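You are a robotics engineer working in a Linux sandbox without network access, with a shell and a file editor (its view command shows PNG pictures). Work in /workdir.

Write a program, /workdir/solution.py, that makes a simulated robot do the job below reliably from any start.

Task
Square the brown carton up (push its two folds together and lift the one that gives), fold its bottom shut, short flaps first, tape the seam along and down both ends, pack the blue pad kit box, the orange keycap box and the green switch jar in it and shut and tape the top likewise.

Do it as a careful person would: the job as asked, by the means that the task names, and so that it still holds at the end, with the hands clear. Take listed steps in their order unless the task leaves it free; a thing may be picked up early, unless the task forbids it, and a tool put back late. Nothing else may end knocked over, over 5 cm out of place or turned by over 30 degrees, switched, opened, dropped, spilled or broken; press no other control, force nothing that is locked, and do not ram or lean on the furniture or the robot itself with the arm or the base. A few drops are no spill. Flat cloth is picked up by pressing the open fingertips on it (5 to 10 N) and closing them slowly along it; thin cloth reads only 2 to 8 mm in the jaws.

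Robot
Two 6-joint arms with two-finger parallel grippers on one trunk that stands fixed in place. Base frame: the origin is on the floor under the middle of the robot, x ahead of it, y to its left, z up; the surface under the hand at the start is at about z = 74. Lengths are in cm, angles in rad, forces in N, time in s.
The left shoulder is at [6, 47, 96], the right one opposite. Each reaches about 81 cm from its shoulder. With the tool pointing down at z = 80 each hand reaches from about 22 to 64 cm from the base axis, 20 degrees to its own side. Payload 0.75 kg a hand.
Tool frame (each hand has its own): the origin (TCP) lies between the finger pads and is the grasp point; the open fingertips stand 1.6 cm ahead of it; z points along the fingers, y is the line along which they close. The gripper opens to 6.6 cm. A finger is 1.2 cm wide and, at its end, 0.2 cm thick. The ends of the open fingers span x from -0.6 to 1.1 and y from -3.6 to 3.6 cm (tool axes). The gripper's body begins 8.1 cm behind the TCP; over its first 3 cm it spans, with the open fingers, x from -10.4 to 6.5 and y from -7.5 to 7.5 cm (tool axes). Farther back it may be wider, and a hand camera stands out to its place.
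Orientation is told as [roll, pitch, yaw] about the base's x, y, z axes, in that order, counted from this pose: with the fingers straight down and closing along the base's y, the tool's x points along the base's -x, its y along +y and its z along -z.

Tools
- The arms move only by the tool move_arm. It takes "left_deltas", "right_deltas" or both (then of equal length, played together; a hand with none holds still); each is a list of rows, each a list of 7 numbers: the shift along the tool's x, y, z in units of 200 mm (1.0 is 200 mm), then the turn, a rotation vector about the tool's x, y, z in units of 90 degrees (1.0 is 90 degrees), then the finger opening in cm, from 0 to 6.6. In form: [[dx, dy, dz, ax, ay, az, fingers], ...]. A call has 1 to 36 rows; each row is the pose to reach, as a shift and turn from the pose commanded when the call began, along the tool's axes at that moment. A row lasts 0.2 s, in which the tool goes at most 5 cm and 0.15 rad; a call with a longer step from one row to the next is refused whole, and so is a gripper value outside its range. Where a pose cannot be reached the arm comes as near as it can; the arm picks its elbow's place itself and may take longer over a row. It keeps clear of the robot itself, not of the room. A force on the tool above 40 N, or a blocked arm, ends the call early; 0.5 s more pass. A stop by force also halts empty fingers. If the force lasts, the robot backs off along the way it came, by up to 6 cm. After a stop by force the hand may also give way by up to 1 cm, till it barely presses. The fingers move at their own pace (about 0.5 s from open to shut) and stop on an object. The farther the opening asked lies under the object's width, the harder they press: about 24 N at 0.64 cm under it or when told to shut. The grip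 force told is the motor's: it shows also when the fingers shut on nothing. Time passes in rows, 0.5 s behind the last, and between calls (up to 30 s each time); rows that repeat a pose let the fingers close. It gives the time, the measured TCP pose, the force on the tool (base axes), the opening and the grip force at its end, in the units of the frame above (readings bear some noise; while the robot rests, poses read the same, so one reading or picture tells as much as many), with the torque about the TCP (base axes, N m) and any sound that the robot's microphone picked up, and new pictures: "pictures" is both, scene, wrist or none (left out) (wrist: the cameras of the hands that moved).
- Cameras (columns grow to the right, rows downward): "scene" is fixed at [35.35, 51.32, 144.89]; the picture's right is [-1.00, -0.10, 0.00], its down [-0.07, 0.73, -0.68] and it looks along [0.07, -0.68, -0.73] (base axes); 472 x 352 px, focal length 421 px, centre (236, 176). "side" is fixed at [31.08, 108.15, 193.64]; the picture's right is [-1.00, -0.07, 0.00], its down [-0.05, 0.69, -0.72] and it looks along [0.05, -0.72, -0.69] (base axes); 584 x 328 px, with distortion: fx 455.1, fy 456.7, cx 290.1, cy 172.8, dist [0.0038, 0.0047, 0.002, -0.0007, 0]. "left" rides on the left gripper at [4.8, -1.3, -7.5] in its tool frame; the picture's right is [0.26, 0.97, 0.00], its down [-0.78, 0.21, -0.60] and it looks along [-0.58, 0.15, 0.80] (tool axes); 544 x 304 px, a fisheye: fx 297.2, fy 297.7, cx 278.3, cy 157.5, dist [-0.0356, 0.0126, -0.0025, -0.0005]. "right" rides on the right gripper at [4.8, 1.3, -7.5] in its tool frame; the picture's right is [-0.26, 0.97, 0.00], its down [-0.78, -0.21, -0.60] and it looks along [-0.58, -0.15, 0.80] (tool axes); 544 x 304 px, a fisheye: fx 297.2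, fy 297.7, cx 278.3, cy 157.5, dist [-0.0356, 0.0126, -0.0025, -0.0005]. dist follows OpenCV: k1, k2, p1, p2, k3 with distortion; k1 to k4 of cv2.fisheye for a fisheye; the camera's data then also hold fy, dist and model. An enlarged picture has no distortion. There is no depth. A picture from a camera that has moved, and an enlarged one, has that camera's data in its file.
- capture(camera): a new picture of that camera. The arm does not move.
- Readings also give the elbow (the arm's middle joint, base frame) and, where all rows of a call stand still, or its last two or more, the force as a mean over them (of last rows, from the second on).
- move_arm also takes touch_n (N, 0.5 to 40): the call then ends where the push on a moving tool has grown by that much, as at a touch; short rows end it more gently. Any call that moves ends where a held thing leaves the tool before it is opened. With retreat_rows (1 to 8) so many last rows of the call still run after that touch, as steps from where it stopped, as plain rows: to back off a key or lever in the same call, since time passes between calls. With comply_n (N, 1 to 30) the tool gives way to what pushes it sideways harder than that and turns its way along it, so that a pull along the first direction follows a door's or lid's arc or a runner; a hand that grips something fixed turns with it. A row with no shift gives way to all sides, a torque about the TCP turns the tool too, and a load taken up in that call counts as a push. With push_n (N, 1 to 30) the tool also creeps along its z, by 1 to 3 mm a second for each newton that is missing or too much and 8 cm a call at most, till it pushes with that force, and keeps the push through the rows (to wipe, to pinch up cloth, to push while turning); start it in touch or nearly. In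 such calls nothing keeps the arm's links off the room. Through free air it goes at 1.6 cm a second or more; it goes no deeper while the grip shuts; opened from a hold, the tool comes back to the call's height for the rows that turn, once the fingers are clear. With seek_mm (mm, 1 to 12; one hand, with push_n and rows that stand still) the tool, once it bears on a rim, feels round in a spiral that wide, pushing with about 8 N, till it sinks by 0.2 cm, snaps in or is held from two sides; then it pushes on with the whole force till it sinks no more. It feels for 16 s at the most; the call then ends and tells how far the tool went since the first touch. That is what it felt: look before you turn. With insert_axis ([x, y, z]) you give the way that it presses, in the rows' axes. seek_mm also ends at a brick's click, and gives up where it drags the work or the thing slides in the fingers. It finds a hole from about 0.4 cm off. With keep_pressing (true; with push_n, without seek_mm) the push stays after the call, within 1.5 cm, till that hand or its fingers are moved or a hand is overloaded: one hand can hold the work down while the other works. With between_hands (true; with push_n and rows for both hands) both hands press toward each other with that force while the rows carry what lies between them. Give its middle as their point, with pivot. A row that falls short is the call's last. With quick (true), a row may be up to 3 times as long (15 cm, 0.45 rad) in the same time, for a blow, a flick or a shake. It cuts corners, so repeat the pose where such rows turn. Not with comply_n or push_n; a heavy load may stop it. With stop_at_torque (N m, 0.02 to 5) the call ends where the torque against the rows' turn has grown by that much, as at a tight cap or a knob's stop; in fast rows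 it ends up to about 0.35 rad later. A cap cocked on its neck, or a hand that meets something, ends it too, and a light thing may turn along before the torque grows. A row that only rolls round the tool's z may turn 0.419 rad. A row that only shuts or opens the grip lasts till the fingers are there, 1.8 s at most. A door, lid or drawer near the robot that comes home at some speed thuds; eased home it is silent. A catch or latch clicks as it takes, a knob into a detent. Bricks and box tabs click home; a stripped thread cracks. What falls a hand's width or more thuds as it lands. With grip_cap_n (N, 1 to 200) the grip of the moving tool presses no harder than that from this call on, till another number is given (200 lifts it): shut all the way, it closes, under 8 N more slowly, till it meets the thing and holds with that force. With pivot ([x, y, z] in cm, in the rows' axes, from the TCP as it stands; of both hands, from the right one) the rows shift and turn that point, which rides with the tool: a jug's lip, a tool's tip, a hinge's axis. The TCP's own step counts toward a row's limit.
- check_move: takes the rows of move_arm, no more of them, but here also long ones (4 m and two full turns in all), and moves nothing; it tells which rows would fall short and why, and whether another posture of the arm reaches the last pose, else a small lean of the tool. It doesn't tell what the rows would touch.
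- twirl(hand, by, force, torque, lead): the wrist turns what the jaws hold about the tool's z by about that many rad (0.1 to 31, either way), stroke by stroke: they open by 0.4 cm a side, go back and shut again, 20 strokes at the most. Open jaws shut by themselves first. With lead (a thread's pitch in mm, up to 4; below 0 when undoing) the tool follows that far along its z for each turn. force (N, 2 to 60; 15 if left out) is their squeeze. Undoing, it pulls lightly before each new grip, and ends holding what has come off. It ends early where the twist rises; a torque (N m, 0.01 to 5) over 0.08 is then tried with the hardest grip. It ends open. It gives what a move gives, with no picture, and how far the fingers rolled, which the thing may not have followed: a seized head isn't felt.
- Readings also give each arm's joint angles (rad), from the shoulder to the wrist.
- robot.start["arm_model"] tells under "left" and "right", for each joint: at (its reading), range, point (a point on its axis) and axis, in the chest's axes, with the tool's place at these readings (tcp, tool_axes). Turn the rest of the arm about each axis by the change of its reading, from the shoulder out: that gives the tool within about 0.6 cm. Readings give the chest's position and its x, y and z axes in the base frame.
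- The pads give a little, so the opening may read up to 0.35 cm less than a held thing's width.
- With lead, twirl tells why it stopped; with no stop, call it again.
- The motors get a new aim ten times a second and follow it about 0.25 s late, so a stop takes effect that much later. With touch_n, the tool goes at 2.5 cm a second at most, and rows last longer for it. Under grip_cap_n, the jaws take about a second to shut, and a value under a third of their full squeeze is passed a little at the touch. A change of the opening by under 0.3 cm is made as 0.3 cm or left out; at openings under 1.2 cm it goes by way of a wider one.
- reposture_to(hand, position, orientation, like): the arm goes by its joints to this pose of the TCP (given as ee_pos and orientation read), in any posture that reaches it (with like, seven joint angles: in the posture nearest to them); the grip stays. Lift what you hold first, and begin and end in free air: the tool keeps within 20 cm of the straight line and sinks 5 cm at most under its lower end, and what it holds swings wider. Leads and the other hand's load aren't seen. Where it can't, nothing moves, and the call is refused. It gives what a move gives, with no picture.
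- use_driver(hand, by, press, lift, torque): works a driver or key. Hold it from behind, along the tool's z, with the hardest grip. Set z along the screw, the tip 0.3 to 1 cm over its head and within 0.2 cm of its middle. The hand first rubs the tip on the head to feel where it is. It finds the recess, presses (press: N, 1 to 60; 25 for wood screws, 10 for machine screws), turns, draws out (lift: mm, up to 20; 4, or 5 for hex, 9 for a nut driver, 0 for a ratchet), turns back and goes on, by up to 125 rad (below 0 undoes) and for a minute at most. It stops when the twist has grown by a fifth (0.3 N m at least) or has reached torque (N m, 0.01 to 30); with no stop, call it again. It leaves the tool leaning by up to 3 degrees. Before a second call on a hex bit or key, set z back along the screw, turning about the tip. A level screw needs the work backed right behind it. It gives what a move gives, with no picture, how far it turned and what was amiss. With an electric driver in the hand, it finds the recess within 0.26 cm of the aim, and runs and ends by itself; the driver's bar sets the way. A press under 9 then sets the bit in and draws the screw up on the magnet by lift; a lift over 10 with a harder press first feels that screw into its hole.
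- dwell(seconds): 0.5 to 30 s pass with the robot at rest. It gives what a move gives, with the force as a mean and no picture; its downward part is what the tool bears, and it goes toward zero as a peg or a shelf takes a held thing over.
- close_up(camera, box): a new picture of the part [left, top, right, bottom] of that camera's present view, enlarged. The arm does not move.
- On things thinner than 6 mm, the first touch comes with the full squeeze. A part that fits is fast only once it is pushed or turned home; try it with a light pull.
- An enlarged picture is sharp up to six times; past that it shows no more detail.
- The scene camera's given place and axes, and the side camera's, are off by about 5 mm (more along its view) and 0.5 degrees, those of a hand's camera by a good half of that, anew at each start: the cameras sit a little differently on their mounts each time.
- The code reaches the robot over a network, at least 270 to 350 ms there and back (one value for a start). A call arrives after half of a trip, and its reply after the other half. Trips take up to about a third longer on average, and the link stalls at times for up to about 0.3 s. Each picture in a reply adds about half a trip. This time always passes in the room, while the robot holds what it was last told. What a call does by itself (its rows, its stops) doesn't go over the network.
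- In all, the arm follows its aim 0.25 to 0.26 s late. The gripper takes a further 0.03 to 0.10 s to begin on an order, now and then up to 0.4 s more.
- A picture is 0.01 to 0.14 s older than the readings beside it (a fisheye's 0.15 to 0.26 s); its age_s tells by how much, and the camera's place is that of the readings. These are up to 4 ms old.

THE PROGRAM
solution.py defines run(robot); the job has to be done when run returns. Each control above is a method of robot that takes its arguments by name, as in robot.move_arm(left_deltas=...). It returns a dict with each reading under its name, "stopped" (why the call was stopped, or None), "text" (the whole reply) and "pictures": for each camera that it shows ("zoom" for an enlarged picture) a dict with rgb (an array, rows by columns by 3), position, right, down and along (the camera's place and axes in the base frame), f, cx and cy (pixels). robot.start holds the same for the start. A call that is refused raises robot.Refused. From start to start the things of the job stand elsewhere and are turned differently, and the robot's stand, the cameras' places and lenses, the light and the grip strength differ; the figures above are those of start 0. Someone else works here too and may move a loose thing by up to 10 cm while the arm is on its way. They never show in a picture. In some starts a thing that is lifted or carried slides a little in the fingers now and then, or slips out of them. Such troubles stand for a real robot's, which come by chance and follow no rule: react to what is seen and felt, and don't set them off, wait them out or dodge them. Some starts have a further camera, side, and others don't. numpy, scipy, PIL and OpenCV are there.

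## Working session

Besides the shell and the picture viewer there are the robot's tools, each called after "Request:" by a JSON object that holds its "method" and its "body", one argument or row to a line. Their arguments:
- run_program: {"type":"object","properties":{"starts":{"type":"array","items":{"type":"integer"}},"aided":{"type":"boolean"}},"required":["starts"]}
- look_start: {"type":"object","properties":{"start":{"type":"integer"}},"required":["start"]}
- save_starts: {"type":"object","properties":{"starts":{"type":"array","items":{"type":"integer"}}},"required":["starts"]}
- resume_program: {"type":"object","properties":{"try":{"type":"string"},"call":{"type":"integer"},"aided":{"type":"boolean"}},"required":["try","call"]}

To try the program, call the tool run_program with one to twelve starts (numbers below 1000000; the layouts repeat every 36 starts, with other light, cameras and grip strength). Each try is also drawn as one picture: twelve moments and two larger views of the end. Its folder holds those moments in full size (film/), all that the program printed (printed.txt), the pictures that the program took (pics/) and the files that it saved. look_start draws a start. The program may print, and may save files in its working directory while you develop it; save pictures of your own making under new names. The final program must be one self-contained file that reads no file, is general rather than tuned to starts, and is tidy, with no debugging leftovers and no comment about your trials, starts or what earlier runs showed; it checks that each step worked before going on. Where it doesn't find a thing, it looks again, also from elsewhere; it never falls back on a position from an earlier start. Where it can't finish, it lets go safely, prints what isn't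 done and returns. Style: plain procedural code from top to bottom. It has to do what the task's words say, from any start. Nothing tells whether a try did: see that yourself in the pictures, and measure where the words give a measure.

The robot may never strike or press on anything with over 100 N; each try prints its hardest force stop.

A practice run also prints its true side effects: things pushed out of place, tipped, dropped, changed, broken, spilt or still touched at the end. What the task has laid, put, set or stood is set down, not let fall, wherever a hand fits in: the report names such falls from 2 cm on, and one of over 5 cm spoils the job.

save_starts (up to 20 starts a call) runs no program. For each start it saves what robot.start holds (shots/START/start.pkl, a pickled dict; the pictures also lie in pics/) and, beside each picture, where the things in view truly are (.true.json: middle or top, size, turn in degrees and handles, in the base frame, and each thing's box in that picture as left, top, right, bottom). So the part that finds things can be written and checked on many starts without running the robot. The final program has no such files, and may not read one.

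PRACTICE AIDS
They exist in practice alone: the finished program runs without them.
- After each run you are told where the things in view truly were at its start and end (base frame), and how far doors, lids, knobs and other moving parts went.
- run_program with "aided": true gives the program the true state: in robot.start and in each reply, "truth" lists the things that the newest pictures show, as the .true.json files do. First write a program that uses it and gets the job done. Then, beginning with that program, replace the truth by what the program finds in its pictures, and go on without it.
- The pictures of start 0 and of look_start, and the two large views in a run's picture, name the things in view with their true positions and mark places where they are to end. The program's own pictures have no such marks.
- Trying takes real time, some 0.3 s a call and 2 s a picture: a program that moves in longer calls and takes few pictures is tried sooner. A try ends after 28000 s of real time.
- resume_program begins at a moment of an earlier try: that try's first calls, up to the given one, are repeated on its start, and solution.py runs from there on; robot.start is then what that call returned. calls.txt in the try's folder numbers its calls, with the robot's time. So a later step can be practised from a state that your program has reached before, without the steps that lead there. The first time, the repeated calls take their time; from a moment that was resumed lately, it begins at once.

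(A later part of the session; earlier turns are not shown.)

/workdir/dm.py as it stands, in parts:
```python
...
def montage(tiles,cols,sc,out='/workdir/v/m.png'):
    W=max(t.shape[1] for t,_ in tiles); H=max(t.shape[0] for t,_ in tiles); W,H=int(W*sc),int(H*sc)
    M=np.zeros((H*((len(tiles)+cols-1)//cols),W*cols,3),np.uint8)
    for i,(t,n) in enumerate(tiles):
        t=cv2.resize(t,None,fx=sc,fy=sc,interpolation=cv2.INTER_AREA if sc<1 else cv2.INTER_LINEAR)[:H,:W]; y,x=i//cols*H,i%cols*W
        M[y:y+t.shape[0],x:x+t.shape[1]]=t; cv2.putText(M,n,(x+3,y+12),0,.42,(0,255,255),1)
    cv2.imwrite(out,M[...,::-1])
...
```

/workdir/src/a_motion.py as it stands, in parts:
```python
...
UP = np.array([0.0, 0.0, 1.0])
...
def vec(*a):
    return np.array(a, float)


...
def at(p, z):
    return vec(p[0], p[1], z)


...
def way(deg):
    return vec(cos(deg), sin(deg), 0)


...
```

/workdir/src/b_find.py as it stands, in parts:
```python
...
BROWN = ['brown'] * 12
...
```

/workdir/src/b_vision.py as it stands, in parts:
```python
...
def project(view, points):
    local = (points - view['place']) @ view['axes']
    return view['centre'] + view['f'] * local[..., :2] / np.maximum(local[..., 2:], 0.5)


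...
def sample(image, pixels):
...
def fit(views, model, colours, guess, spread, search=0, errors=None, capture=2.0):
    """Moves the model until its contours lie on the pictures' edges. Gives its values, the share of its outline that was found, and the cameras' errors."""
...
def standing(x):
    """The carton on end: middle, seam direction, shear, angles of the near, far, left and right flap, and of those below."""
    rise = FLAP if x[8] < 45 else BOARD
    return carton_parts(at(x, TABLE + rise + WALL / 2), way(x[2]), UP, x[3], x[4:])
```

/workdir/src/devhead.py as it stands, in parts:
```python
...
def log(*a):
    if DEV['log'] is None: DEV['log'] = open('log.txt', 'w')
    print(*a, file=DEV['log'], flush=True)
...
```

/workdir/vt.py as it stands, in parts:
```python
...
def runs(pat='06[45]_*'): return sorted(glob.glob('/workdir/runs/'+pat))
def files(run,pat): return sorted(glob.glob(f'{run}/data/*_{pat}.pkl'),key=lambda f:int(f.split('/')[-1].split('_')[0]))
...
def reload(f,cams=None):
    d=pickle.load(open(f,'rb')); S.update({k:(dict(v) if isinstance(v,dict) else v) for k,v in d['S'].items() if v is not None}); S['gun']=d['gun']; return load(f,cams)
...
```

Request:
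{"method": "run_program", "body": {
  "starts": [112,113,117,118,119,120],
  "aided": true
}}

```text
start 112: the program ran to its end; ended at 2688 s after 1528 calls; force stops 0; side effects: none; picture: runs/069_start112/film.png
truly, at the start (base frame, cm): brown carton middle [48.6, -23.3, 74.2], turned -118.0 degrees; blue pad kit box middle [36.0, 4.7, 75.9], turned -84.0 degrees; brown carton inside top [44.7, -21.2, 81.8], turned -118.0 degrees; orange keycap box middle [46.4, 7.5, 75.3], turned -100.0 degrees; green switch jar middle [57.5, 4.5, 76.2], turned -88.0 degrees; brown carton back wall middle [41.5, -36.5, 75.1], turned to 178.0 degrees (shut 90.0, open 0.0); brown carton back bottom flap middle [33.7, -32.3, 75.1], turned to 0.0 degrees (shut 90.0, open 0.0); brown carton front bottom flap middle [40.8, -19.1, 74.2], turned to 0.0 degrees (shut 90.0, open 0.0); brown carton left wall middle [50.2, -20.2, 74.8], turned to 2.0 degrees (shut 90.0, open 0.0); brown carton left bottom flap middle [42.8, -16.2, 74.8], turned to 0.0 degrees (shut 90.0, open 0.0); brown carton right wall middle [39.8, -39.6, 74.4], turned to 2.0 degrees (shut 90.0, open 0.0); brown carton right bottom flap middle [32.3, -35.6, 74.4], turned to -0.0 degrees (shut 90.0, open 0.0); brown carton back top flap middle [49.3, -40.7, 75.1], turned to 0.0 degrees (shut 90.0, open 0.0); brown carton front top flap middle [56.4, -27.5, 74.2], turned to 0.0 degrees (shut 90.0, open 0.0); brown carton left top flap middle [57.7, -24.3, 74.8], turned to 0.0 degrees (shut 90.0, open 0.0); brown carton right top flap middle [47.3, -43.6, 74.4], turned to -0.0 degrees (shut 90.0, open 0.0)
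truly, at the end (base frame, cm): brown carton middle [40.3, 0.1, 74.6], turned -21.0 degrees; blue pad kit box middle [35.6, 4.1, 76.9], turned -118.0 degrees; brown carton inside top [38.5, -4.7, 81.9], turned -21.0 degrees; orange keycap box middle [52.1, 20.8, 75.3], turned -89.0 degrees; green switch jar middle [59.3, 29.1, 76.3], turned -57.0 degrees; brown carton left top flap middle [32.8, 11.2, 83.1], turned to -1.4 degrees (shut 90.0, open 0.0); brown carton back top flap middle [43.2, 6.0, 92.9], turned to -35.8 degrees (shut 90.0, open 0.0); brown carton left wall middle [29.9, 3.3, 82.3], turned to 87.4 degrees (shut 90.0, open 0.0); brown carton back wall middle [40.4, -1.4, 89.9], turned to 92.6 degrees (shut 90.0, open 0.0); brown carton back bottom flap middle [38.7, -5.8, 85.7], turned to 90.0 degrees (shut 90.0, open 0.0); green cable middle [38.8, 38.5, 74.3]; brown carton left bottom flap middle [31.8, -2.4, 81.7], turned to 89.7 degrees (shut 90.0, open 0.0); green plug middle [48.4, 33.5, 74.5], turned -90.0 degrees; brown carton right bottom flap middle [45.6, -7.6, 82.0], turned to 89.7 degrees (shut 90.0, open 0.0); brown carton front top flap middle [43.4, 8.4, 74.6], turned to -12.3 degrees (shut 90.0, open 0.0); brown carton front bottom flap middle [38.4, -4.9, 78.0], turned to 90.0 degrees (shut 90.0, open 0.0)
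truly, parts that move: brown carton back wall turns from 90 (shut) to 0 (open) degrees: 178 at the start, 45 to 178 on the way, 92.6 at the end; brown carton back bottom flap turns from 90 (shut) to 0 (open) degrees: 0 at the start, -9.7 to 90.3 on the way, 90 at the end; brown carton front bottom flap turns from 90 (shut) to 0 (open) degrees: 0 at the start, -10 to 90.3 on the way, 90 at the end; brown carton left wall turns from 90 (shut) to 0 (open) degrees: 2 at the start, 2 to 135 on the way, 87.4 at the end; brown carton left bottom flap turns from 90 (shut) to 0 (open) degrees: 0 at the start, 0 to 149.6 on the way, 89.7 at the end; brown carton right wall turns from 90 (shut) to 0 (open) degrees: 2 at the start, 2 to 135 on the way, 87.4 at the end; brown carton right bottom flap turns from 90 (shut) to 0 (open) degrees: -0 at the start, -0 to 153.4 on the way, 89.7 at the end; brown carton back top flap turns from 90 (shut) to 0 (open) degrees: 0 at the start, -72.1 to 3.8 on the way, -35.8 at the end
Not done: the bottom's far end is not wholly taped; the carton does not stand as it should, and the steps after that are not done

start 113: the program ran to its end; ended at 3071 s after 1773 calls; force stops 5, the hardest at 46 N; side effects: none; picture: runs/069_start113/film.png
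truly, at the start (base frame, cm): brown carton middle [36.0, -18.3, 74.2], turned -83.0 degrees; blue pad kit box middle [28.0, 12.1, 75.9], turned 65.0 degrees; brown carton inside top [31.6, -18.9, 81.8], turned -83.0 degrees; orange keycap box middle [39.2, 3.7, 75.3], turned 95.0 degrees; green switch jar middle [46.9, 8.1, 76.2], turned -68.0 degrees; brown carton back wall middle [37.7, -33.2, 75.1], turned to 178.0 degrees (shut 90.0, open 0.0); brown carton back top flap middle [46.6, -32.2, 75.1], turned to 0.0 degrees (shut 90.0, open 0.0); brown carton left wall middle [35.6, -14.9, 74.8], turned to 2.0 degrees (shut 90.0, open 0.0); brown carton front top flap middle [44.8, -17.3, 74.2], turned to 0.0 degrees (shut 90.0, open 0.0); brown carton back bottom flap middle [28.9, -34.3, 75.1], turned to 0.0 degrees (shut 90.0, open 0.0); brown carton left top flap middle [44.0, -13.9, 74.8], turned to 0.0 degrees (shut 90.0, open 0.0); brown carton left bottom flap middle [27.2, -15.8, 74.8], turned to 0.0 degrees (shut 90.0, open 0.0); brown carton front bottom flap middle [27.2, -19.4, 74.2], turned to 0.0 degrees (shut 90.0, open 0.0); leaflet middle [66.0, -17.8, 87.3], turned -102.0 degrees; green plug middle [38.4, 38.5, 74.5], turned -90.0 degrees; red tape gun middle [47.8, -56.2, 76.9], turned -25.0 degrees
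truly, at the end (base frame, cm): brown carton middle [38.1, 7.2, 86.6], turned 172.0 degrees; blue pad kit box middle [32.2, -0.2, 93.8], turned 80.0 degrees; brown carton inside top [37.0, -0.5, 91.1], turned 172.0 degrees; orange keycap box middle [41.8, -2.3, 93.2], turned 84.0 degrees; green switch jar middle [40.0, 25.1, 76.3], turned -72.0 degrees; brown carton front bottom flap middle [37.5, 3.4, 91.7], turned to 89.9 degrees (shut 90.0, open 0.0); brown carton right bottom flap middle [29.8, 0.6, 91.3], turned to 89.8 degrees (shut 90.0, open 0.0); brown carton right wall middle [26.0, 1.1, 86.6], turned to 90.7 degrees (shut 90.0, open 0.0); brown carton back wall middle [36.1, -8.1, 86.6], turned to 89.3 degrees (shut 90.0, open 0.0); brown carton back bottom flap middle [36.7, -4.3, 91.7], turned to 90.1 degrees (shut 90.0, open 0.0); green plug middle [38.4, 38.5, 74.5], turned -90.0 degrees; green cable middle [28.8, 43.5, 74.3]; brown carton front top flap middle [38.0, 7.1, 77.8], turned to 1.3 degrees (shut 90.0, open 0.0); brown carton left bottom flap middle [44.4, -1.5, 91.3], turned to 89.8 degrees (shut 90.0, open 0.0); brown carton right top flap middle [25.9, 1.1, 78.1], turned to -1.3 degrees (shut 90.0, open 0.0); green plug middle [38.4, 48.5, 74.5], turned -90.0 degrees
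truly, parts that move: brown carton back wall turns from 90 (shut) to 0 (open) degrees: 178 at the start, 45 to 178 on the way, 89.3 at the end; brown carton back top flap turns from 90 (shut) to 0 (open) degrees: 0 at the start, -5.4 to 18.2 on the way, 5.5 at the end; brown carton left wall turns from 90 (shut) to 0 (open) degrees: 2 at the start, 2 to 135 on the way, 90.7 at the end; brown carton front top flap turns from 90 (shut) to 0 (open) degrees: 0 at the start, -1.5 to 14.6 on the way, 1.3 at the end; brown carton back bottom flap turns from 90 (shut) to 0 (open) degrees: 0 at the start, -3.2 to 90.3 on the way, 90.1 at the end; brown carton left top flap turns from 90 (shut) to 0 (open) degrees: 0 at the start, 0 to 2.7 on the way, 1.3 at the end; brown carton left bottom flap turns from 90 (shut) to 0 (open) degrees: 0 at the start, 0 to 153.7 on the way, 89.8 at the end; brown carton front bottom flap turns from 90 (shut) to 0 (open) degrees: 0 at the start, -5.2 to 90.3 on the way, 89.9 at the end
Not done: the orange keycap box is not packed, and the steps after that are not done

start 117: the program ran to its end; ended at 2283 s after 1335 calls; force stops 0; side effects: none; picture: runs/069_start117/film.png
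truly, at the start (base frame, cm): brown carton middle [43.0, -13.8, 74.2], turned -82.0 degrees; blue pad kit box middle [32.2, 11.7, 75.9], turned 48.0 degrees; brown carton inside top [38.6, -14.4, 81.8], turned -82.0 degrees; orange keycap box middle [45.2, 23.0, 75.3], turned 100.0 degrees; green switch jar middle [55.0, 14.0, 76.2], turned -85.0 degrees; brown carton left bottom flap middle [34.1, -11.6, 74.8], turned to 0.0 degrees (shut 90.0, open 0.0); brown carton front bottom flap middle [34.2, -15.1, 74.2], turned to 0.0 degrees (shut 90.0, open 0.0); brown carton left wall middle [42.5, -10.3, 74.8], turned to 2.0 degrees (shut 90.0, open 0.0); brown carton back bottom flap middle [36.4, -29.9, 75.1], turned to 0.0 degrees (shut 90.0, open 0.0); brown carton back wall middle [45.2, -28.6, 75.1], turned to 178.0 degrees (shut 90.0, open 0.0); brown carton right bottom flap middle [37.3, -33.3, 74.4], turned to -0.0 degrees (shut 90.0, open 0.0); brown carton left top flap middle [50.9, -9.1, 74.8], turned to 0.0 degrees (shut 90.0, open 0.0); brown carton front top flap middle [51.8, -12.5, 74.2], turned to 0.0 degrees (shut 90.0, open 0.0); brown carton right wall middle [45.7, -32.1, 74.4], turned to 2.0 degrees (shut 90.0, open 0.0); brown carton back top flap middle [54.0, -27.3, 75.1], turned to 0.0 degrees (shut 90.0, open 0.0); green plug middle [43.4, 43.5, 74.5], turned -90.0 degrees
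truly, at the end (base frame, cm): brown carton middle [41.5, 4.0, 79.2], turned -19.0 degrees; brown carton back top flap middle [37.7, -6.9, 84.3], turned to 90.1 degrees (shut 90.0, open 0.0); brown carton left top flap middle [32.0, -0.9, 83.9], turned to 90.0 degrees (shut 90.0, open 0.0); brown carton front top flap middle [40.2, 0.4, 84.3], turned to 90.3 degrees (shut 90.0, open 0.0); brown carton back wall middle [36.5, -10.5, 79.2], turned to 90.0 degrees (shut 90.0, open 0.0); brown carton left wall middle [28.4, 0.4, 79.2], turned to 90.0 degrees (shut 90.0, open 0.0); green cable middle [33.8, 48.5, 74.3]; brown carton right top flap middle [46.0, -5.6, 83.9], turned to 90.0 degrees (shut 90.0, open 0.0)
truly, parts that move: brown carton left bottom flap turns from 90 (shut) to 0 (open) degrees: 0 at the start, 0 to 151.6 on the way, 89.7 at the end; brown carton front bottom flap turns from 90 (shut) to 0 (open) degrees: 0 at the start, -3.6 to 90.3 on the way, 90 at the end; brown carton left wall turns from 90 (shut) to 0 (open) degrees: 2 at the start, 2 to 135 on the way, 90 at the end; brown carton back bottom flap turns from 90 (shut) to 0 (open) degrees: 0 at the start, -4.6 to 90.3 on the way, 90 at the end; brown carton back wall turns from 90 (shut) to 0 (open) degrees: 178 at the start, 45 to 178 on the way, 90 at the end; brown carton right bottom flap turns from 90 (shut) to 0 (open) degrees: -0 at the start, -0 to 151.5 on the way, 89.7 at the end; brown carton left top flap turns from 90 (shut) to 0 (open) degrees: 0 at the start, 0 to 133 on the way, 90 at the end; brown carton front top flap turns from 90 (shut) to 0 (open) degrees: 0 at the start, -69.6 to 90.3 on the way, 90.3 at the end
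The carton is packed, shut and taped.

start 118: the program ran to its end; ended at 2147 s after 1334 calls; force stops 0; side effects: none; picture: runs/069_start118/film.png
truly, at the start (base frame, cm): brown carton middle [46.0, -11.9, 74.2], turned -116.0 degrees; blue pad kit box middle [32.7, 10.2, 75.9], turned -163.0 degrees; brown carton inside top [42.0, -9.9, 81.8], turned -116.0 degrees; orange keycap box middle [46.0, 21.6, 75.3], turned -170.0 degrees; green switch jar middle [51.9, 11.8, 76.2], turned -124.0 degrees; brown carton back bottom flap middle [31.5, -21.5, 75.1], turned to 0.0 degrees (shut 90.0, open 0.0); brown carton back wall middle [39.4, -25.4, 75.1], turned to 178.0 degrees (shut 90.0, open 0.0); brown carton right bottom flap middle [30.3, -24.8, 74.4], turned to -0.0 degrees (shut 90.0, open 0.0); brown carton right wall middle [37.9, -28.5, 74.4], turned to 2.0 degrees (shut 90.0, open 0.0); brown carton front bottom flap middle [38.1, -8.0, 74.2], turned to 0.0 degrees (shut 90.0, open 0.0); brown carton back top flap middle [47.4, -29.3, 75.1], turned to 0.0 degrees (shut 90.0, open 0.0); brown carton left bottom flap middle [40.0, -5.0, 74.8], turned to 0.0 degrees (shut 90.0, open 0.0); brown carton right top flap middle [45.5, -32.3, 74.4], turned to -0.0 degrees (shut 90.0, open 0.0); brown carton left wall middle [47.6, -8.8, 74.8], turned to 2.0 degrees (shut 90.0, open 0.0); brown carton front top flap middle [54.0, -15.8, 74.2], turned to 0.0 degrees (shut 90.0, open 0.0); brown carton left top flap middle [55.2, -12.5, 74.8], turned to 0.0 degrees (shut 90.0, open 0.0)
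truly, at the end (base frame, cm): brown carton middle [39.9, 4.1, 79.2], turned -13.0 degrees; brown carton back top flap middle [37.0, -7.1, 84.3], turned to 90.2 degrees (shut 90.0, open 0.0); brown carton back wall middle [36.1, -10.8, 79.2], turned to 88.6 degrees (shut 90.0, open 0.0); brown carton front top flap middle [39.1, 0.4, 84.3], turned to 90.3 degrees (shut 90.0, open 0.0); brown carton left top flap middle [30.8, -1.8, 83.9], turned to 90.0 degrees (shut 90.0, open 0.0); brown carton left wall middle [27.1, -0.9, 79.2], turned to 91.4 degrees (shut 90.0, open 0.0); green cable middle [33.8, 48.5, 74.3]; green plug middle [43.4, 43.5, 74.5], turned -90.0 degrees; brown carton right top flap middle [45.2, -4.9, 83.9], turned to 90.0 degrees (shut 90.0, open 0.0); red tape gun middle [43.4, -52.5, 76.9], turned -20.0 degrees
truly, parts that move: brown carton back bottom flap turns from 90 (shut) to 0 (open) degrees: 0 at the start, -5.6 to 90.3 on the way, 90 at the end; brown carton back wall turns from 90 (shut) to 0 (open) degrees: 178 at the start, 45 to 178 on the way, 88.6 at the end; brown carton right bottom flap turns from 90 (shut) to 0 (open) degrees: -0 at the start, -0 to 150.9 on the way, 89.7 at the end; brown carton right wall turns from 90 (shut) to 0 (open) degrees: 2 at the start, 2 to 135 on the way, 91.4 at the end; brown carton front bottom flap turns from 90 (shut) to 0 (open) degrees: 0 at the start, -4.3 to 90.3 on the way, 90 at the end; brown carton back top flap turns from 90 (shut) to 0 (open) degrees: 0 at the start, -66.1 to 90.3 on the way, 90.2 at the end; brown carton left bottom flap turns from 90 (shut) to 0 (open) degrees: 0 at the start, 0 to 143 on the way, 89.7 at the end; brown carton right top flap turns from 90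 (shut) to 0 (open) degrees: -0 at the start, -2.7 to 138.8 on the way, 90 at the end
The carton is packed, shut and taped.

start 119: the program ran to its end; ended at 2452 s after 1429 calls; force stops 0; side effects: none; picture: runs/069_start119/film.png
truly, at the start (base frame, cm): brown carton middle [40.8, -8.8, 74.2], turned -103.0 degrees; blue pad kit box middle [26.4, 14.6, 75.9], turned -97.0 degrees; brown carton inside top [36.5, -7.8, 81.8], turned -103.0 degrees; orange keycap box middle [36.5, 20.3, 75.3], turned -96.0 degrees; green switch jar middle [49.9, 14.7, 76.2], turned -107.0 degrees; brown carton back bottom flap middle [28.8, -21.5, 75.1], turned to 0.0 degrees (shut 90.0, open 0.0); brown carton front bottom flap middle [32.1, -6.9, 74.2], turned to 0.0 degrees (shut 90.0, open 0.0); brown carton back wall middle [37.5, -23.4, 75.1], turned to 178.0 degrees (shut 90.0, open 0.0); brown carton left bottom flap middle [33.3, -3.5, 74.8], turned to 0.0 degrees (shut 90.0, open 0.0); brown carton left wall middle [41.6, -5.4, 74.8], turned to 2.0 degrees (shut 90.0, open 0.0); brown carton right bottom flap middle [28.4, -25.0, 74.4], turned to -0.0 degrees (shut 90.0, open 0.0); brown carton right wall middle [36.7, -26.9, 74.4], turned to 2.0 degrees (shut 90.0, open 0.0); brown carton back top flap middle [46.2, -25.4, 75.1], turned to 0.0 degrees (shut 90.0, open 0.0); brown carton front top flap middle [49.5, -10.8, 74.2], turned to 0.0 degrees (shut 90.0, open 0.0); brown carton left top flap middle [49.9, -7.3, 74.8], turned to 0.0 degrees (shut 90.0, open 0.0); brown carton right top flap middle [45.0, -28.7, 74.4], turned to -0.0 degrees (shut 90.0, open 0.0)
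truly, at the end (base frame, cm): brown carton middle [41.0, 5.0, 86.6], turned 153.0 degrees; blue pad kit box middle [33.3, 33.2, 75.9], turned 5.0 degrees; brown carton inside top [37.5, -1.8, 91.1], turned 153.0 degrees; orange keycap box middle [38.1, 25.2, 75.3], turned 5.0 degrees; green switch jar middle [49.9, 14.7, 76.2], turned -107.0 degrees; brown carton right bottom flap middle [30.5, 1.5, 91.3], turned to 89.9 degrees (shut 90.0, open 0.0); brown carton right wall middle [27.2, 3.4, 86.6], turned to 87.4 degrees (shut 90.0, open 0.0); brown carton front bottom flap middle [39.2, 1.6, 91.7], turned to 90.2 degrees (shut 90.0, open 0.0); brown carton back wall middle [33.4, -8.4, 86.6], turned to 92.6 degrees (shut 90.0, open 0.0); brown carton back bottom flap middle [35.1, -5.0, 91.7], turned to 89.9 degrees (shut 90.0, open 0.0); brown carton left bottom flap middle [43.8, -4.9, 91.3], turned to 89.9 degrees (shut 90.0, open 0.0); brown carton right top flap middle [27.2, 3.4, 78.2], turned to -0.0 degrees (shut 90.0, open 0.0); green plug middle [38.4, 43.5, 74.5], turned -90.0 degrees; brown carton left wall middle [47.2, -6.7, 86.6], turned to 87.4 degrees (shut 90.0, open 0.0); brown carton back top flap middle [33.5, -8.3, 77.8], turned to 1.4 degrees (shut 90.0, open 0.0); green cable middle [28.8, 48.5, 74.3]
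truly, parts that move: brown carton back bottom flap turns from 90 (shut) to 0 (open) degrees: 0 at the start, -5 to 90.3 on the way, 89.9 at the end; brown carton front bottom flap turns from 90 (shut) to 0 (open) degrees: 0 at the start, -4.9 to 90.3 on the way, 90.2 at the end; brown carton back wall turns from 90 (shut) to 0 (open) degrees: 178 at the start, 45 to 178 on the way, 92.6 at the end; brown carton left bottom flap turns from 90 (shut) to 0 (open) degrees: 0 at the start, 0 to 150.7 on the way, 89.9 at the end; brown carton left wall turns from 90 (shut) to 0 (open) degrees: 2 at the start, 2 to 135 on the way, 87.4 at the end; brown carton right bottom flap turns from 90 (shut) to 0 (open) degrees: -0 at the start, -0 to 151.4 on the way, 89.9 at the end; brown carton right wall turns from 90 (shut) to 0 (open) degrees: 2 at the start, 2 to 135 on the way, 87.4 at the end; brown carton back top flap turns from 90 (shut) to 0 (open) degrees: 0 at the start, -4.1 to 4.9 on the way, 1.4 at the end
Not done: the tape gun is not found, and the steps after that are not done

start 120: the program ran to its end; ended at 2875 s after 1643 calls; force stops 0; side effects: none; picture: runs/069_start120/film.png
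truly, at the start (base frame, cm): brown carton middle [43.1, -11.8, 74.2], turned -73.0 degrees; blue pad kit box middle [31.2, 10.4, 75.9], turned -75.0 degrees; brown carton inside top [38.8, -13.1, 81.8], turned -73.0 degrees; orange keycap box middle [42.0, 14.3, 75.3], turned -89.0 degrees; green switch jar middle [55.4, 6.4, 76.2], turned -58.0 degrees; brown carton back bottom flap middle [38.9, -28.7, 75.1], turned to 0.0 degrees (shut 90.0, open 0.0); brown carton back wall middle [47.4, -26.2, 75.1], turned to 178.0 degrees (shut 90.0, open 0.0); brown carton right bottom flap middle [40.3, -32.0, 74.4], turned to -0.0 degrees (shut 90.0, open 0.0); brown carton right wall middle [48.4, -29.6, 74.4], turned to 2.0 degrees (shut 90.0, open 0.0); brown carton front bottom flap middle [34.6, -14.4, 74.2], turned to 0.0 degrees (shut 90.0, open 0.0); brown carton back top flap middle [55.9, -23.6, 75.1], turned to 0.0 degrees (shut 90.0, open 0.0); brown carton left wall middle [42.1, -8.5, 74.8], turned to 2.0 degrees (shut 90.0, open 0.0); brown carton left top flap middle [50.2, -6.0, 74.8], turned to 0.0 degrees (shut 90.0, open 0.0); brown carton left bottom flap middle [34.0, -10.9, 74.8], turned to 0.0 degrees (shut 90.0, open 0.0); green plug middle [43.4, 38.5, 74.5], turned -90.0 degrees; brown carton front top flap middle [51.6, -9.3, 74.2], turned to 0.0 degrees (shut 90.0, open 0.0)
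truly, at the end (base frame, cm): brown carton middle [32.5, 6.6, 79.2], turned -16.0 degrees; orange keycap box middle [36.1, -2.4, 76.0], turned -106.0 degrees; green switch jar middle [29.6, -3.2, 76.6], turned -113.0 degrees; brown carton front top flap middle [31.8, 3.9, 86.9], turned to 47.8 degrees (shut 90.0, open 0.0); brown carton back top flap middle [29.5, -5.3, 86.6], turned to 52.9 degrees (shut 90.0, open 0.0); brown carton left top flap middle [23.5, 1.3, 84.1], turned to 87.9 degrees (shut 90.0, open 0.0); red tape gun middle [33.7, -51.4, 76.7], turned 75.0 degrees; green cable middle [33.8, 43.5, 74.3]; brown carton back wall middle [28.7, -8.3, 79.2], turned to 91.4 degrees (shut 90.0, open 0.0); brown carton left wall middle [19.8, 2.2, 79.2], turned to 88.6 degrees (shut 90.0, open 0.0); green plug middle [43.4, 38.5, 74.5], turned -90.0 degrees; brown carton right top flap middle [37.7, -2.9, 84.0], turned to 88.2 degrees (shut 90.0, open 0.0); brown carton front bottom flap middle [31.5, 2.9, 74.2], turned to 90.0 degrees (shut 90.0, open 0.0); brown carton left bottom flap middle [23.5, 1.3, 74.5], turned to 89.7 degrees (shut 90.0, open 0.0); green plug middle [43.4, 48.5, 74.5], turned -90.0 degrees; brown carton right wall middle [41.4, -3.9, 79.2], turned to 88.6 degrees (shut 90.0, open 0.0)
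truly, parts that move: brown carton back bottom flap turns from 90 (shut) to 0 (open) degrees: 0 at the start, -2.6 to 90.3 on the way, 90 at the end; brown carton back wall turns from 90 (shut) to 0 (open) degrees: 178 at the start, 45 to 178 on the way, 91.4 at the end; brown carton right bottom flap turns from 90 (shut) to 0 (open) degrees: -0 at the start, -0 to 148.5 on the way, 89.7 at the end; brown carton right wall turns from 90 (shut) to 0 (open) degrees: 2 at the start, 2 to 135 on the way, 88.6 at the end; brown carton front bottom flap turns from 90 (shut) to 0 (open) degrees: 0 at the start, -4.1 to 90.3 on the way, 90 at the end; brown carton back top flap turns from 90 (shut) to 0 (open) degrees: 0 at the start, -67.6 to 90.3 on the way, 52.9 at the end; brown carton left wall turns from 90 (shut) to 0 (open) degrees: 2 at the start, 2 to 135 on the way, 88.6 at the end; brown carton left top flap turns from 90 (shut) to 0 (open) degrees: 0 at the start, -1.3 to 130.4 on the way, 87.9 at the end
Not done: the bottom's near end is not wholly taped; the tape gun is not found, and the steps after that are not done
```

```bash
cd /workdir; cat > tp.sh <<'E'
#!/bin/bash
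# taping digest
cd /workdir; for d in runs/$1*; do echo "#### $d"; grep -E "^placed|side |front |^  (hover|wall|on|along|near) e|marks|missing|STOP|TEXT|LIMIT|gun up|^==.(closed|flipped)| gun " $d/log.txt | sed -E "s/np.float[0-9]*//g; s/array//g; s/ +/ /g; s/\[ /[/g; s/-0\. /0 /g; s/\.([] ])/\1/g; s/ F=\[[^]]*\]//; s/share //" | cut -c1-${2:-130}; done
E
chmod +x tp.sh; for s in 112 113 117 118 119 120; do echo "## $s"; grep -E "marks|^missing|placed" runs/069_start$s/log.txt | sed -E 's/ +/ /g' | awk '/marks/{split($0,a,"|"); n=split(a[2],b," "); m=999; for(i=1;i<=n;i++) if(b[i]+0<m) m=b[i]+0; print a[1] "| min " m " |" a[3]; next} /missing/{next} {printf "%s ; ",$0}'; echo; done
```

```text
## 112
placed? [ 1. -0.8 0. ] 0 ; placed? [0.1 0.1 0. ] -4 ;  marks 0.76 24 6 0 0 | min 35 | 70 64 62 57
placed? [2.1 0.1 0. ] 3 ; placed? [2.2 0.1 0. ] 0 ; placed? [1.5 0.5 0. ] 0 ; placed? [1.9 0.3 0. ] -1 ;  marks 0.79 17 1 0 0 | min 33 | 84 84 75 75
placed? [2.1 0.3 0. ] -1 ; placed? [1.9 0.3 0. ] -1 ; placed? [1.8 0.6 0. ] -1 ; placed? [1.8 0.2 0. ] -1 ;  marks 0.8 17 0 0 0 | min 27 | 81 81 79 78
placed? [1.5 0.7 0. ] -1 ; placed? [1.2 0.6 0. ] -1 ;  marks 0.81 18 0 0 0 | min 21 | 79 80 75 75
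placed? [1.4 0.6 0. ] -1 ;  marks 0.57 0 0 0 0 | min 49 | 62 56 61 54
placed? [ 5. -0.8 0. ] 5 ; placed? [ 4.8 -0.2 0. ] 0 ; placed? [ 4.8 -0.2 0. ] 0 ; placed? [ 4.8 -0.3 0. ] 0 ;  marks 0.82 4 20 20 0 | min 57 | 30 31 25 22
placed? [ 1.3 -0.5 0. ] -8 ; placed? [2.1 0.2 0. ] -2 ; placed? [2.2 0.3 0. ] -2 ; placed? [2.1 0.4 0. ] -2 ; 
## 113
placed? [-2.6 0.9 0. ] 4 ; placed? [-2.2 0.7 0. ] -3 ; placed? [-1.6 0.5 0. ] -8 ; placed? [-2.3 0.5 0. ] -15 ; placed? [-3.2 1.4 0. ] -23 ; placed? [-3.4 1.5 0. ] -26 ; placed? [-3.3 1.7 0. ] -26 ; placed? [-3.2 1.8 0. ] -26 ;  marks 0.59 2 2 1 1 | min 47 | 94 93 87 15
placed? [0.1 2.1 0. ] -9 ; placed? [-1.4 1. 0. ] -8 ; placed? [-1. 0.8 0. ] -9 ; placed? [-0.9 0.7 0. ] -9 ;  marks 0.68 28 28 30 28 | min 47 | 93 85 77 4
placed? [-1.1 1.6 0. ] -3 ; placed? [-1.8 1.1 0. ] -8 ; placed? [-1.8 1.1 0. ] -8 ; placed? [-1.9 1.1 0. ] -9 ;  marks 0.62 4 7 9 8 | min 44 | 86 83 78 6
placed? [-1.6 2. 0. ] -6 ; placed? [-2.3 1.3 0. ] -9 ; placed? [-2.5 1.3 0. ] -9 ; placed? [-2.3 1.3 0. ] -9 ;  marks 0.6 5 4 5 5 | min 46 | 92 92 89 4
placed? [-1.6 1.8 0. ] -7 ; placed? [-2.1 1.2 0. ] -9 ; placed? [-2. 1.2 0. ] -10 ; placed? [-2. 1.1 0. ] -10 ;  marks 0.54 1 1 0 0 | min 21 | 90 81 74 0
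placed? [-4.7 2.3 0. ] -10 ; placed? [-5.2 2.4 0. ] -11 ; placed? [-4.9 2.3 0. ] -12 ; placed? [-5.2 2.5 0. ] -12 ;  marks 0.68 28 28 27 27 | min 22 | 85 83 81 7
placed? [1.2 0.6 0. ] 2 ; 
## 117
placed? [0.4 0.2 0. ] 2 ; placed? [ 0.2 -0.1 0. ] -7 ; placed? [0.4 0.2 0. ] -7 ; placed? [0.3 0.3 0. ] -6 ; placed? [0.1 0.3 0. ] -5 ;  marks 0.84 23 25 24 25 | min 63 | 86 84 85 80
placed? [ 1.1 -0.5 0. ] -12 ; placed? [1.2 0.1 0. ] -7 ; placed? [1.4 0.3 0. ] -9 ; placed? [1.3 0.1 0. ] -8 ; placed? [ 1.6 -0.9 0. ] -1 ; placed? [ 1.8 -0.3 0. ] -1 ; placed? [ 1.8 -0.3 0. ] -1 ; placed? [ 1.9 -0.2 0. ] -1 ;  marks 0.88 28 27 27 27 | min 62 | 25 21 18 5
placed? [ 3.7 -0.4 0. ] 0 ; placed? [ 3.6 -0.4 0. ] 0 ; placed? [ 3.6 -0.5 0. ] -1 ; placed? [ 3.6 -0.5 0. ] -3 ;  marks 0.89 26 27 27 26 | min 51 | 31 23 19 5
placed? [ 3.7 -0.8 0. ] -3 ; placed? [ 3.6 -0.6 0. ] -3 ; placed? [ 3.6 -0.7 0. ] -4 ; placed? [ 3.6 -1. 0. ] -5 ;  marks 0.9 28 26 27 27 | min 57 | 30 23 20 8

## 118
placed? [0.6 0.6 0. ] 0 ; placed? [0.3 0.2 0. ] -1 ;  marks 0.78 23 26 26 25 | min 50 | 77 69 64 59
placed? [ 0.8 -0.7 0. ] 5 ; placed? [ 0.8 -1.9 0. ] 9 ; placed? [ 1.2 -0.8 0. ] 0 ; placed? [ 1.3 -0.7 0. ] 0 ; placed? [ 1.4 -0.7 0. ] 0 ;  marks 0.79 24 24 27 26 | min 0 | 0 0 0 3
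placed? [ 1.1 -1. 0. ] -1 ; placed? [ 1.5 -1.2 0. ] -1 ; placed? [ 1.5 -1.3 0. ] -1 ; placed? [ 1.6 -1.4 0. ] -1 ;  marks 0.78 20 24 25 25 | min 0 | 0 0 0 3
placed? [ 1.7 -1.3 0. ] -1 ; placed? [ 1.7 -1.4 0. ] -1 ; placed? [ 1.7 -1.5 0. ] -1 ; placed? [ 1.9 -1.4 0. ] -1 ;  marks 0.77 20 24 26 26 | min 42 | 33 27 26 12

## 119
placed? [-1.3 0.7 0. ] 3 ; placed? [1.8 0.3 0. ] -5 ; placed? [1.4 0.5 0. ] -7 ; placed? [0.9 0.5 0. ] -7 ; placed? [0.2 1.7 0. ] -17 ; placed? [0.1 1.4 0. ] -15 ; placed? [0.2 1.3 0. ] -16 ; placed? [0. 1.3 0. ] -16 ;  marks 0.95 23 23 22 23 | min 66 | 1 0 0 0
placed? [ 2.2 -0.6 0. ] -15 ; placed? [1.5 0.7 0. ] -15 ; placed? [2.2 3.9 0. ] -17 ; placed? [1.4 4.6 0. ] -14 ;  marks 0.94 28 28 25 25 | min 61 | 0 0 0 0
placed? [ 2.4 -0.3 0. ] -4 ; placed? [ 2. -0.2 0. ] -8 ; placed? [2. 2.7 0. ] -9 ; placed? [1.9 2.8 0. ] -8 ; placed? [3.9 1.1 0. ] -7 ; placed? [2.5 1.9 0. ] -4 ; placed? [2.2 2.9 0. ] -6 ; placed? [0.9 0.6 0. ] -9 ; placed? [2.9 1.4 0. ] -10 ; placed? [1.7 2.3 0. ] -6 ; placed? [2.2 3.7 0. ] -10 ; placed? [0.1 0.6 0. ] -10 ;  marks 0.97 23 24 23 22 | min 62 | 2 0 2 2
placed? [4.6 1.7 0. ] -14 ; placed? [0.8 0.3 0. ] -7 ; placed? [1.8 2.7 0. ] -13 ; placed? [1.8 4.2 0. ] -13 ; 
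## 120
placed? [-1.6 0.5 0. ] 4 ; placed? [-2. 0.2 0. ] -2 ; placed? [-1.7 0.3 0. ] -5 ; placed? [-1.7 0.2 0. ] -8 ; placed? [-2. 0.4 0. ] -14 ; placed? [-0.4 0.4 0. ] -2 ;  marks 0.66 20 22 22 21 | min 51 | 0 0 0 0
placed? [-0.2 1.7 0. ] 2 ;  marks 0.61 0 0 0 0 | min 54 | 0 0 0 0
placed? [0.3 2.8 0. ] 5 ; placed? [-0.5 0.5 0. ] -1 ;  marks 0.64 21 23 22 22 | min 39 | 0 0 0 0
placed? [-1.1 0.2 0. ] -1 ;  marks 0.67 19 23 23 22 | min 45 | 0 0 0 0
placed? [-0.7 1.6 0. ] 1 ;  marks 0.66 20 21 23 22 | min 41 | 0 0 0 0
placed? [-1.5 1.5 0. ] 1 ; placed? [-1.7 0.7 0. ] -1 ; placed? [-1.7 0.7 0. ] -1 ; placed? [-1.9 0.7 0. ] -2 ;  marks 0.74 18 20 20 20 | min 34 | 0 0 1 0
placed? [-3.3 0.3 0. ] -1 ; placed? [-3.1 1. 0. ] -2 ; placed? [-3.2 1. 0. ] -1 ; placed? [-3.2 1. 0. ] -2 ; placed? [-5.4 -0.3 0. ] 2 ; placed? [-5.1 1.6 0. ] 2 ; placed? [-5. 1.7 0. ] 1 ; placed? [-5. 1.8 0. ] 0 ; 
```

```bash
cd /workdir; ./tp.sh 069_start120 110 | grep -v placed | awk 'NR<=24'; echo ...; ./tp.sh 069_start120 150 | grep -v placed | tail -32 | head -26
```

```text
#### runs/069_start120
 #3 gun (([48.6, -53 ]), 10) None
aside oran [42.1 14.4] [47.3 21.7]
aside gree [55.5 7 ] [55.1 28 ]
aside blue [28.2 15.2] [32.3 26.3]
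 #27 gun (([49.2, -53.4]), 9) err [0.2 0.2] 0
 #28 gun (([49.3, -53.1]), 7) err [0.3 0.5] -2
 #29 gun (([50.6, -53.4]), 7) err [1.6 0.2] -2
 gun up r p=[49 -55.2 96.6] err=[-0.2 0 -1 ] o=2.16 g=26.0
 #30 side 0.92 [16.3 -1.6 2.6 5.2 21.7] 0.62 err [0.3 0.3 0.6 1.4 1.4]
 #31 front [15 -0.5 1 0.7 17.6] 0.63 err [0 0 0.2 1.4 0.4]
 #32 front [14.7 0.1 0.8 0.1 17.4] 0.74 err [0.1 -0.3 0.2 2 0.8]
 hover e=[-0.1 0.2 -0.2] roller [14.6 0.2 0.5 -1.2 16.8] box [0.5 0.1 0.3]
 wall e=[3 -1.2 -0.4] roller [13.1 -0.4 -8.6 -0.3 15.9] box [0.4 0 0.3]
 TEXT 469 heard: rip
 TEXT 470 heard: rip, rip
 on e=[0.7 -0.3 2.8] roller [11 0.5 1 -3.3 14.9] box [0.4 0 0.3]
 TEXT 474 heard: rip
 on e=[0.1 0 2.9] roller [9.3 0 1 -1.1 11.6] box [0.4 0 0.3]
 #33 front [9 -0.1 1.3 0.1 11.6] 0.51 err [-0.2 -0.1 0.3 1.2 0 ]
 TEXT 482 heard: rip, rip
 along e=[0.5 -0.2 2.9] roller [3.8 0.1 1 -2.4 11.8] box [0.4 0 0.3]
 TEXT 486 heard: rip, rip, rip, rip
 along e=[0.4 -0.1 2.7] roller [-8.9 0.6 1.1 -3 11.7] box [0.4 -0.1 0.3]
...
 TEXT 1016 heard: snap
 #68 gun (([48.6, -53 ]), 10) err [-0.3 0.2] -2
 marks 0.66 20 21 23 22 | 81 79 77 76 77 78 79 76 72 71 69 67 64 61 57 53 48 41 59 81 80 80 80 79 | 0 0 0 0
missing ['near end']
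== closed call 1045 t=1867
 #75 gun (([49 , -53.1]), 12) err [0.1 0.1] 0
 #76 gun (([49.2, -52.7]), 10) err [0.3 0.5] -2
 #77 gun (([50.4, -53 ]), 10) err [1.5 0.2] -2
 gun up r p=[48.8 -55 96.6] err=[-0.2 -0.1 -1 ] o=2.16 g=26.8
 #78 side 0.50 [15.7 -1.4 1.5 2.6 20.2] 0.67 err [0 0 -0.2 0.8 0.1]
 #79 front [14.9 0.1 1.6 0.5 17.6] 0.56 err [-0.3 -0.1 0 0.8 -0.5]
 #80 front [14.8 0 1.5 0.3 17.5] 0.55 err [-0.1 -0.3 -0.2 1.7 -0.4]
 hover e=[-0.1 0.1 0.2] roller [15.1 0.4 1.7 -1.6 18.4] box [0.7 0 0.3]
 wall e=[2.4 -0.9 0.4] roller [13 -0.4 -7.2 -0.5 16.5] box [0.5 0.3 0.3]
 TEXT 1187 heard: rip, rip
 on e=[0.5 -0.3 2.2] roller [10.9 0 1 -2.5 14.6] box [0.5 0.3 0.3]
 on e=[0.4 -0.2 2.2] roller [10.8 0 1 -2.5 14.6] box [0.6 0.4 0.3]
 on e=[0.3 -0.3 2.8] roller [10.9 1 1 -5.6 14.6] box [0.6 0.4 0.3]
 TEXT 1199 heard: snap
 TEXT 1203 stopped in row 2 (right hand): the held thing left the tool; the commanded pose is now the measured one
 STOPPED 1203 stopped in row 2 (right hand): the held thing left the tool; the commanded pose is now the measured one
 #80 gun (([48.6, -53 ]), 10) err [14.9 -1.6] -65
 marks 0.74 18 20 20 20 | 82 79 79 79 78 79 77 73 71 70 67 64 61 57 53 48 42 34 55 80 80 79 80 80 | 0 0 1 0
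missing ['near end']
== closed call 1228 t=2196
== flipped call 1242 t=2233
```

```bash
cd /workdir; for s in 112 113 117 118 119 120; do echo "## $s"; ./tp.sh 069_start$s 110 | grep -E '^ near|marks' | sed -E 's/ marks.*\|/  ->/' | paste - - ; done
```

```text
## 112
 near e=[-1.7 -0.3 -1.1] roller [-12.6 0.8 -4.4 6.8 64.1] box [2.4 0.7 5.4]	  -> 70 64 62 57
  -> 84 84 75 75	  -> 81 81 79 78
  -> 79 80 75 75	 near e=[-0.9 -0.1 -0.9] roller [-12.6 1.9 -2.5 6.5 67.7] box [4.3 -0.7 5.3]
  -> 62 56 61 54	 near e=[-0.9 0.1 -0.8] roller [-12.6 1.4 -1.9 10.7 68.9] box [4.2 0.2 6 ]
  -> 30 31 25 22	
## 113
 near e=[0 0 0] roller [-12.7 -1.5 -2.6 2 57 ] box [0.2 0.8 3.2]	  -> 94 93 87 15
 near e=[-2 -0.5 -0.3] roller [-12.5 2.7 -1.5 -2.9 66.6] box [0.4 -0.2 3.8]	  -> 93 85 77 4
 near e=[-2 -0.5 -0.3] roller [-12.7 2.5 -1.5 -2.9 67.2] box [0.7 0.5 2 ]	  -> 86 83 78 6
 near e=[-1.5 -0.3 -0.3] roller [-12.7 2.5 -0.9 -4.8 67.2] box [1.2 0 0.8]	  -> 92 92 89 4
  -> 90 81 74 0	  -> 85 83 81 7
## 117
 near e=[-2 -0.3 -0.9] roller [-12.5 2.3 -4.7 4.1 65.4] box [1.7 0.6 5.8]	  -> 86 84 85 8
 near e=[-1.5 -0.1 -0.8] roller [-12.6 0.5 -4.3 0.4 65.5] box [1.7 0.5 2.7]	  -> 25 21 18 5
  -> 31 23 19 5	  -> 30 23 20 8
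## 118
 near e=[-2 -0.2 -0.1] roller [-12.6 0.4 -5.1 2.3 62.4] box [1 0.5 4.1]	  -> 77 69 64 5
  -> 0 0 0 3	  -> 0 0 0 3
 near e=[-2.3 0 -0.8] roller [-12.7 -0.6 -5.4 2.9 61 ] box [0.8 1.1 1.3]	  -> 33 27 26 1
## 119
 near e=[-0.6 -0.3 -0.9] roller [-12.5 1 -1.5 1.5 69.7] box [2.8 0 1.7]	  -> 1 0 0 0
 near e=[-0.9 -0.1 -1 ] roller [-12.5 3 -2.1 5.8 67.9] box [2.6 -0.4 3.6]	  -> 0 0 0 0
 near e=[-0.6 0.1 -1.1] roller [-12.5 1.6 -1.4 0.3 67.9] box [2.6 0.4 0.4]	 near e=[-0.6 -0.1 -1.4] roller [-12.6 1.2 -2.8 0.6 65.5] box [2.2 0.1 0.7]
 near e=[0.1 0 -1.2] roller [-12.6 1.5 -1.7 1.4 70.3] box [3.7 -0.5 1.2]	  -> 2 0 2 2
## 120
 near e=[-1.9 -0.1 -0.6] roller [-12.6 1.6 -3.3 -2.5 64.8] box [0.7 0 1.3]	  -> 0 0 0 0
 near e=[-1.7 -0.1 0 ] roller [-12.5 2.8 -1.9 -5.3 65.4] box [0.9 -0.7 0.5]	  -> 0 0 0 0
  -> 0 0 0 0	 near e=[-1.6 -0.2 -0.1] roller [-12.7 2.6 -1.9 -5 65.3] box [1 0 0.9]
  -> 0 0 0 0	  -> 0 0 0 0
  -> 0 0 1 0	
```

```bash
cd /workdir; export OMP_NUM_THREADS=1 OPENBLAS_NUM_THREADS=1; cat > t25.py <<'E'
# rectified near/far wall per pass
from vt import *
T=[]
for run in runs(sys.argv[1]):
  for f in files(run,'untaped')[:int(sys.argv[2])]:
    d=reload(f); A=d['args']; V=d['views']; x=A['x']; x,sh,E=fit(V,standing,BROWN,x,vec(0,0,0,1,0,0,0,0,0),3); V=list(map(corrected,V,E))
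    F=way(x[2]); wall=way(x[2]+x[3]); top=at(x,np.vstack(standing(x))[:,2].max()); ims=[]
    for v,s in zip(V,(-1,1)):
        u,w=np.meshgrid(np.linspace(8,-8,128),np.linspace(-4,9,104)); P=top+s*11.4*F+u[...,None]*wall-np.maximum(w,0)[...,None]*UP-s*np.maximum(-w,0)[...,None]*F
        im=sample(v['rgb'],project(v,P)); im=(255*(im/255)**.6).astype(np.uint8); im[[32,72],::6]=(0,255,0); ims.append(im)
    T.append((np.vstack(ims),d['tag'][:6]))
montage(T,int(sys.argv[3]),1.2)
E
python3 t25.py '069*' 4 8; grep -hE 'snap|near e|along e' runs/069_start120/log.txt runs/069_start113/log.txt | cut -c1-60 | head -24
```

```text
  along e=[ 0.5 -0.2  2.9] F=[ 7.  3. 12.] roller [ 3.8  0.1
  along e=[ 0.4 -0.1  2.7] F=[ 4.  3. 11.] roller [-8.9  0.6
  near e=[-1.9 -0.1 -0.6] F=[-9. 11. -6.] roller [-12.6   1.
  TEXT 501 heard: snap
missing ['near end']
  along e=[ 0.5 -0.4  2.3] F=[8. 4. 7.] roller [ 4.1  0.5  1
  along e=[ 0.4 -0.3  2.2] F=[5. 6. 7.] roller [-8.7  1.   1
  near e=[-1.7 -0.1 -0. ] F=[-9. 11. -6.] roller [-12.5   2.
  TEXT 631 heard: snap
missing ['far end', 'near end']
  TEXT 763 heard: snap
missing ['near end']
  along e=[ 0.6 -0.4  2.2] F=[8. 4. 8.] roller [ 4.2  0.5  1
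  along e=[ 0.4 -0.2  2.1] F=[5. 6. 8.] roller [-8.7  1.2  1
  near e=[-1.6 -0.2 -0.1] F=[-9. 12. -6.] roller [-12.7   2.
  TEXT 898 heard: snap
missing ['near end']
  TEXT 1016 heard: snap
missing ['near end']
  TEXT 1199 heard: snap
missing ['near end']
END ["the bottom's near end is not wholly taped", 'the tape 
  along e=[0.7 0.1 3. ] F=[-0. -6.  6.] roller [ 4.1  1.   1
  along e=[0.6 0.2 2.6] F=[ 0. -8.  5.] roller [-8.9  0.8  1
```

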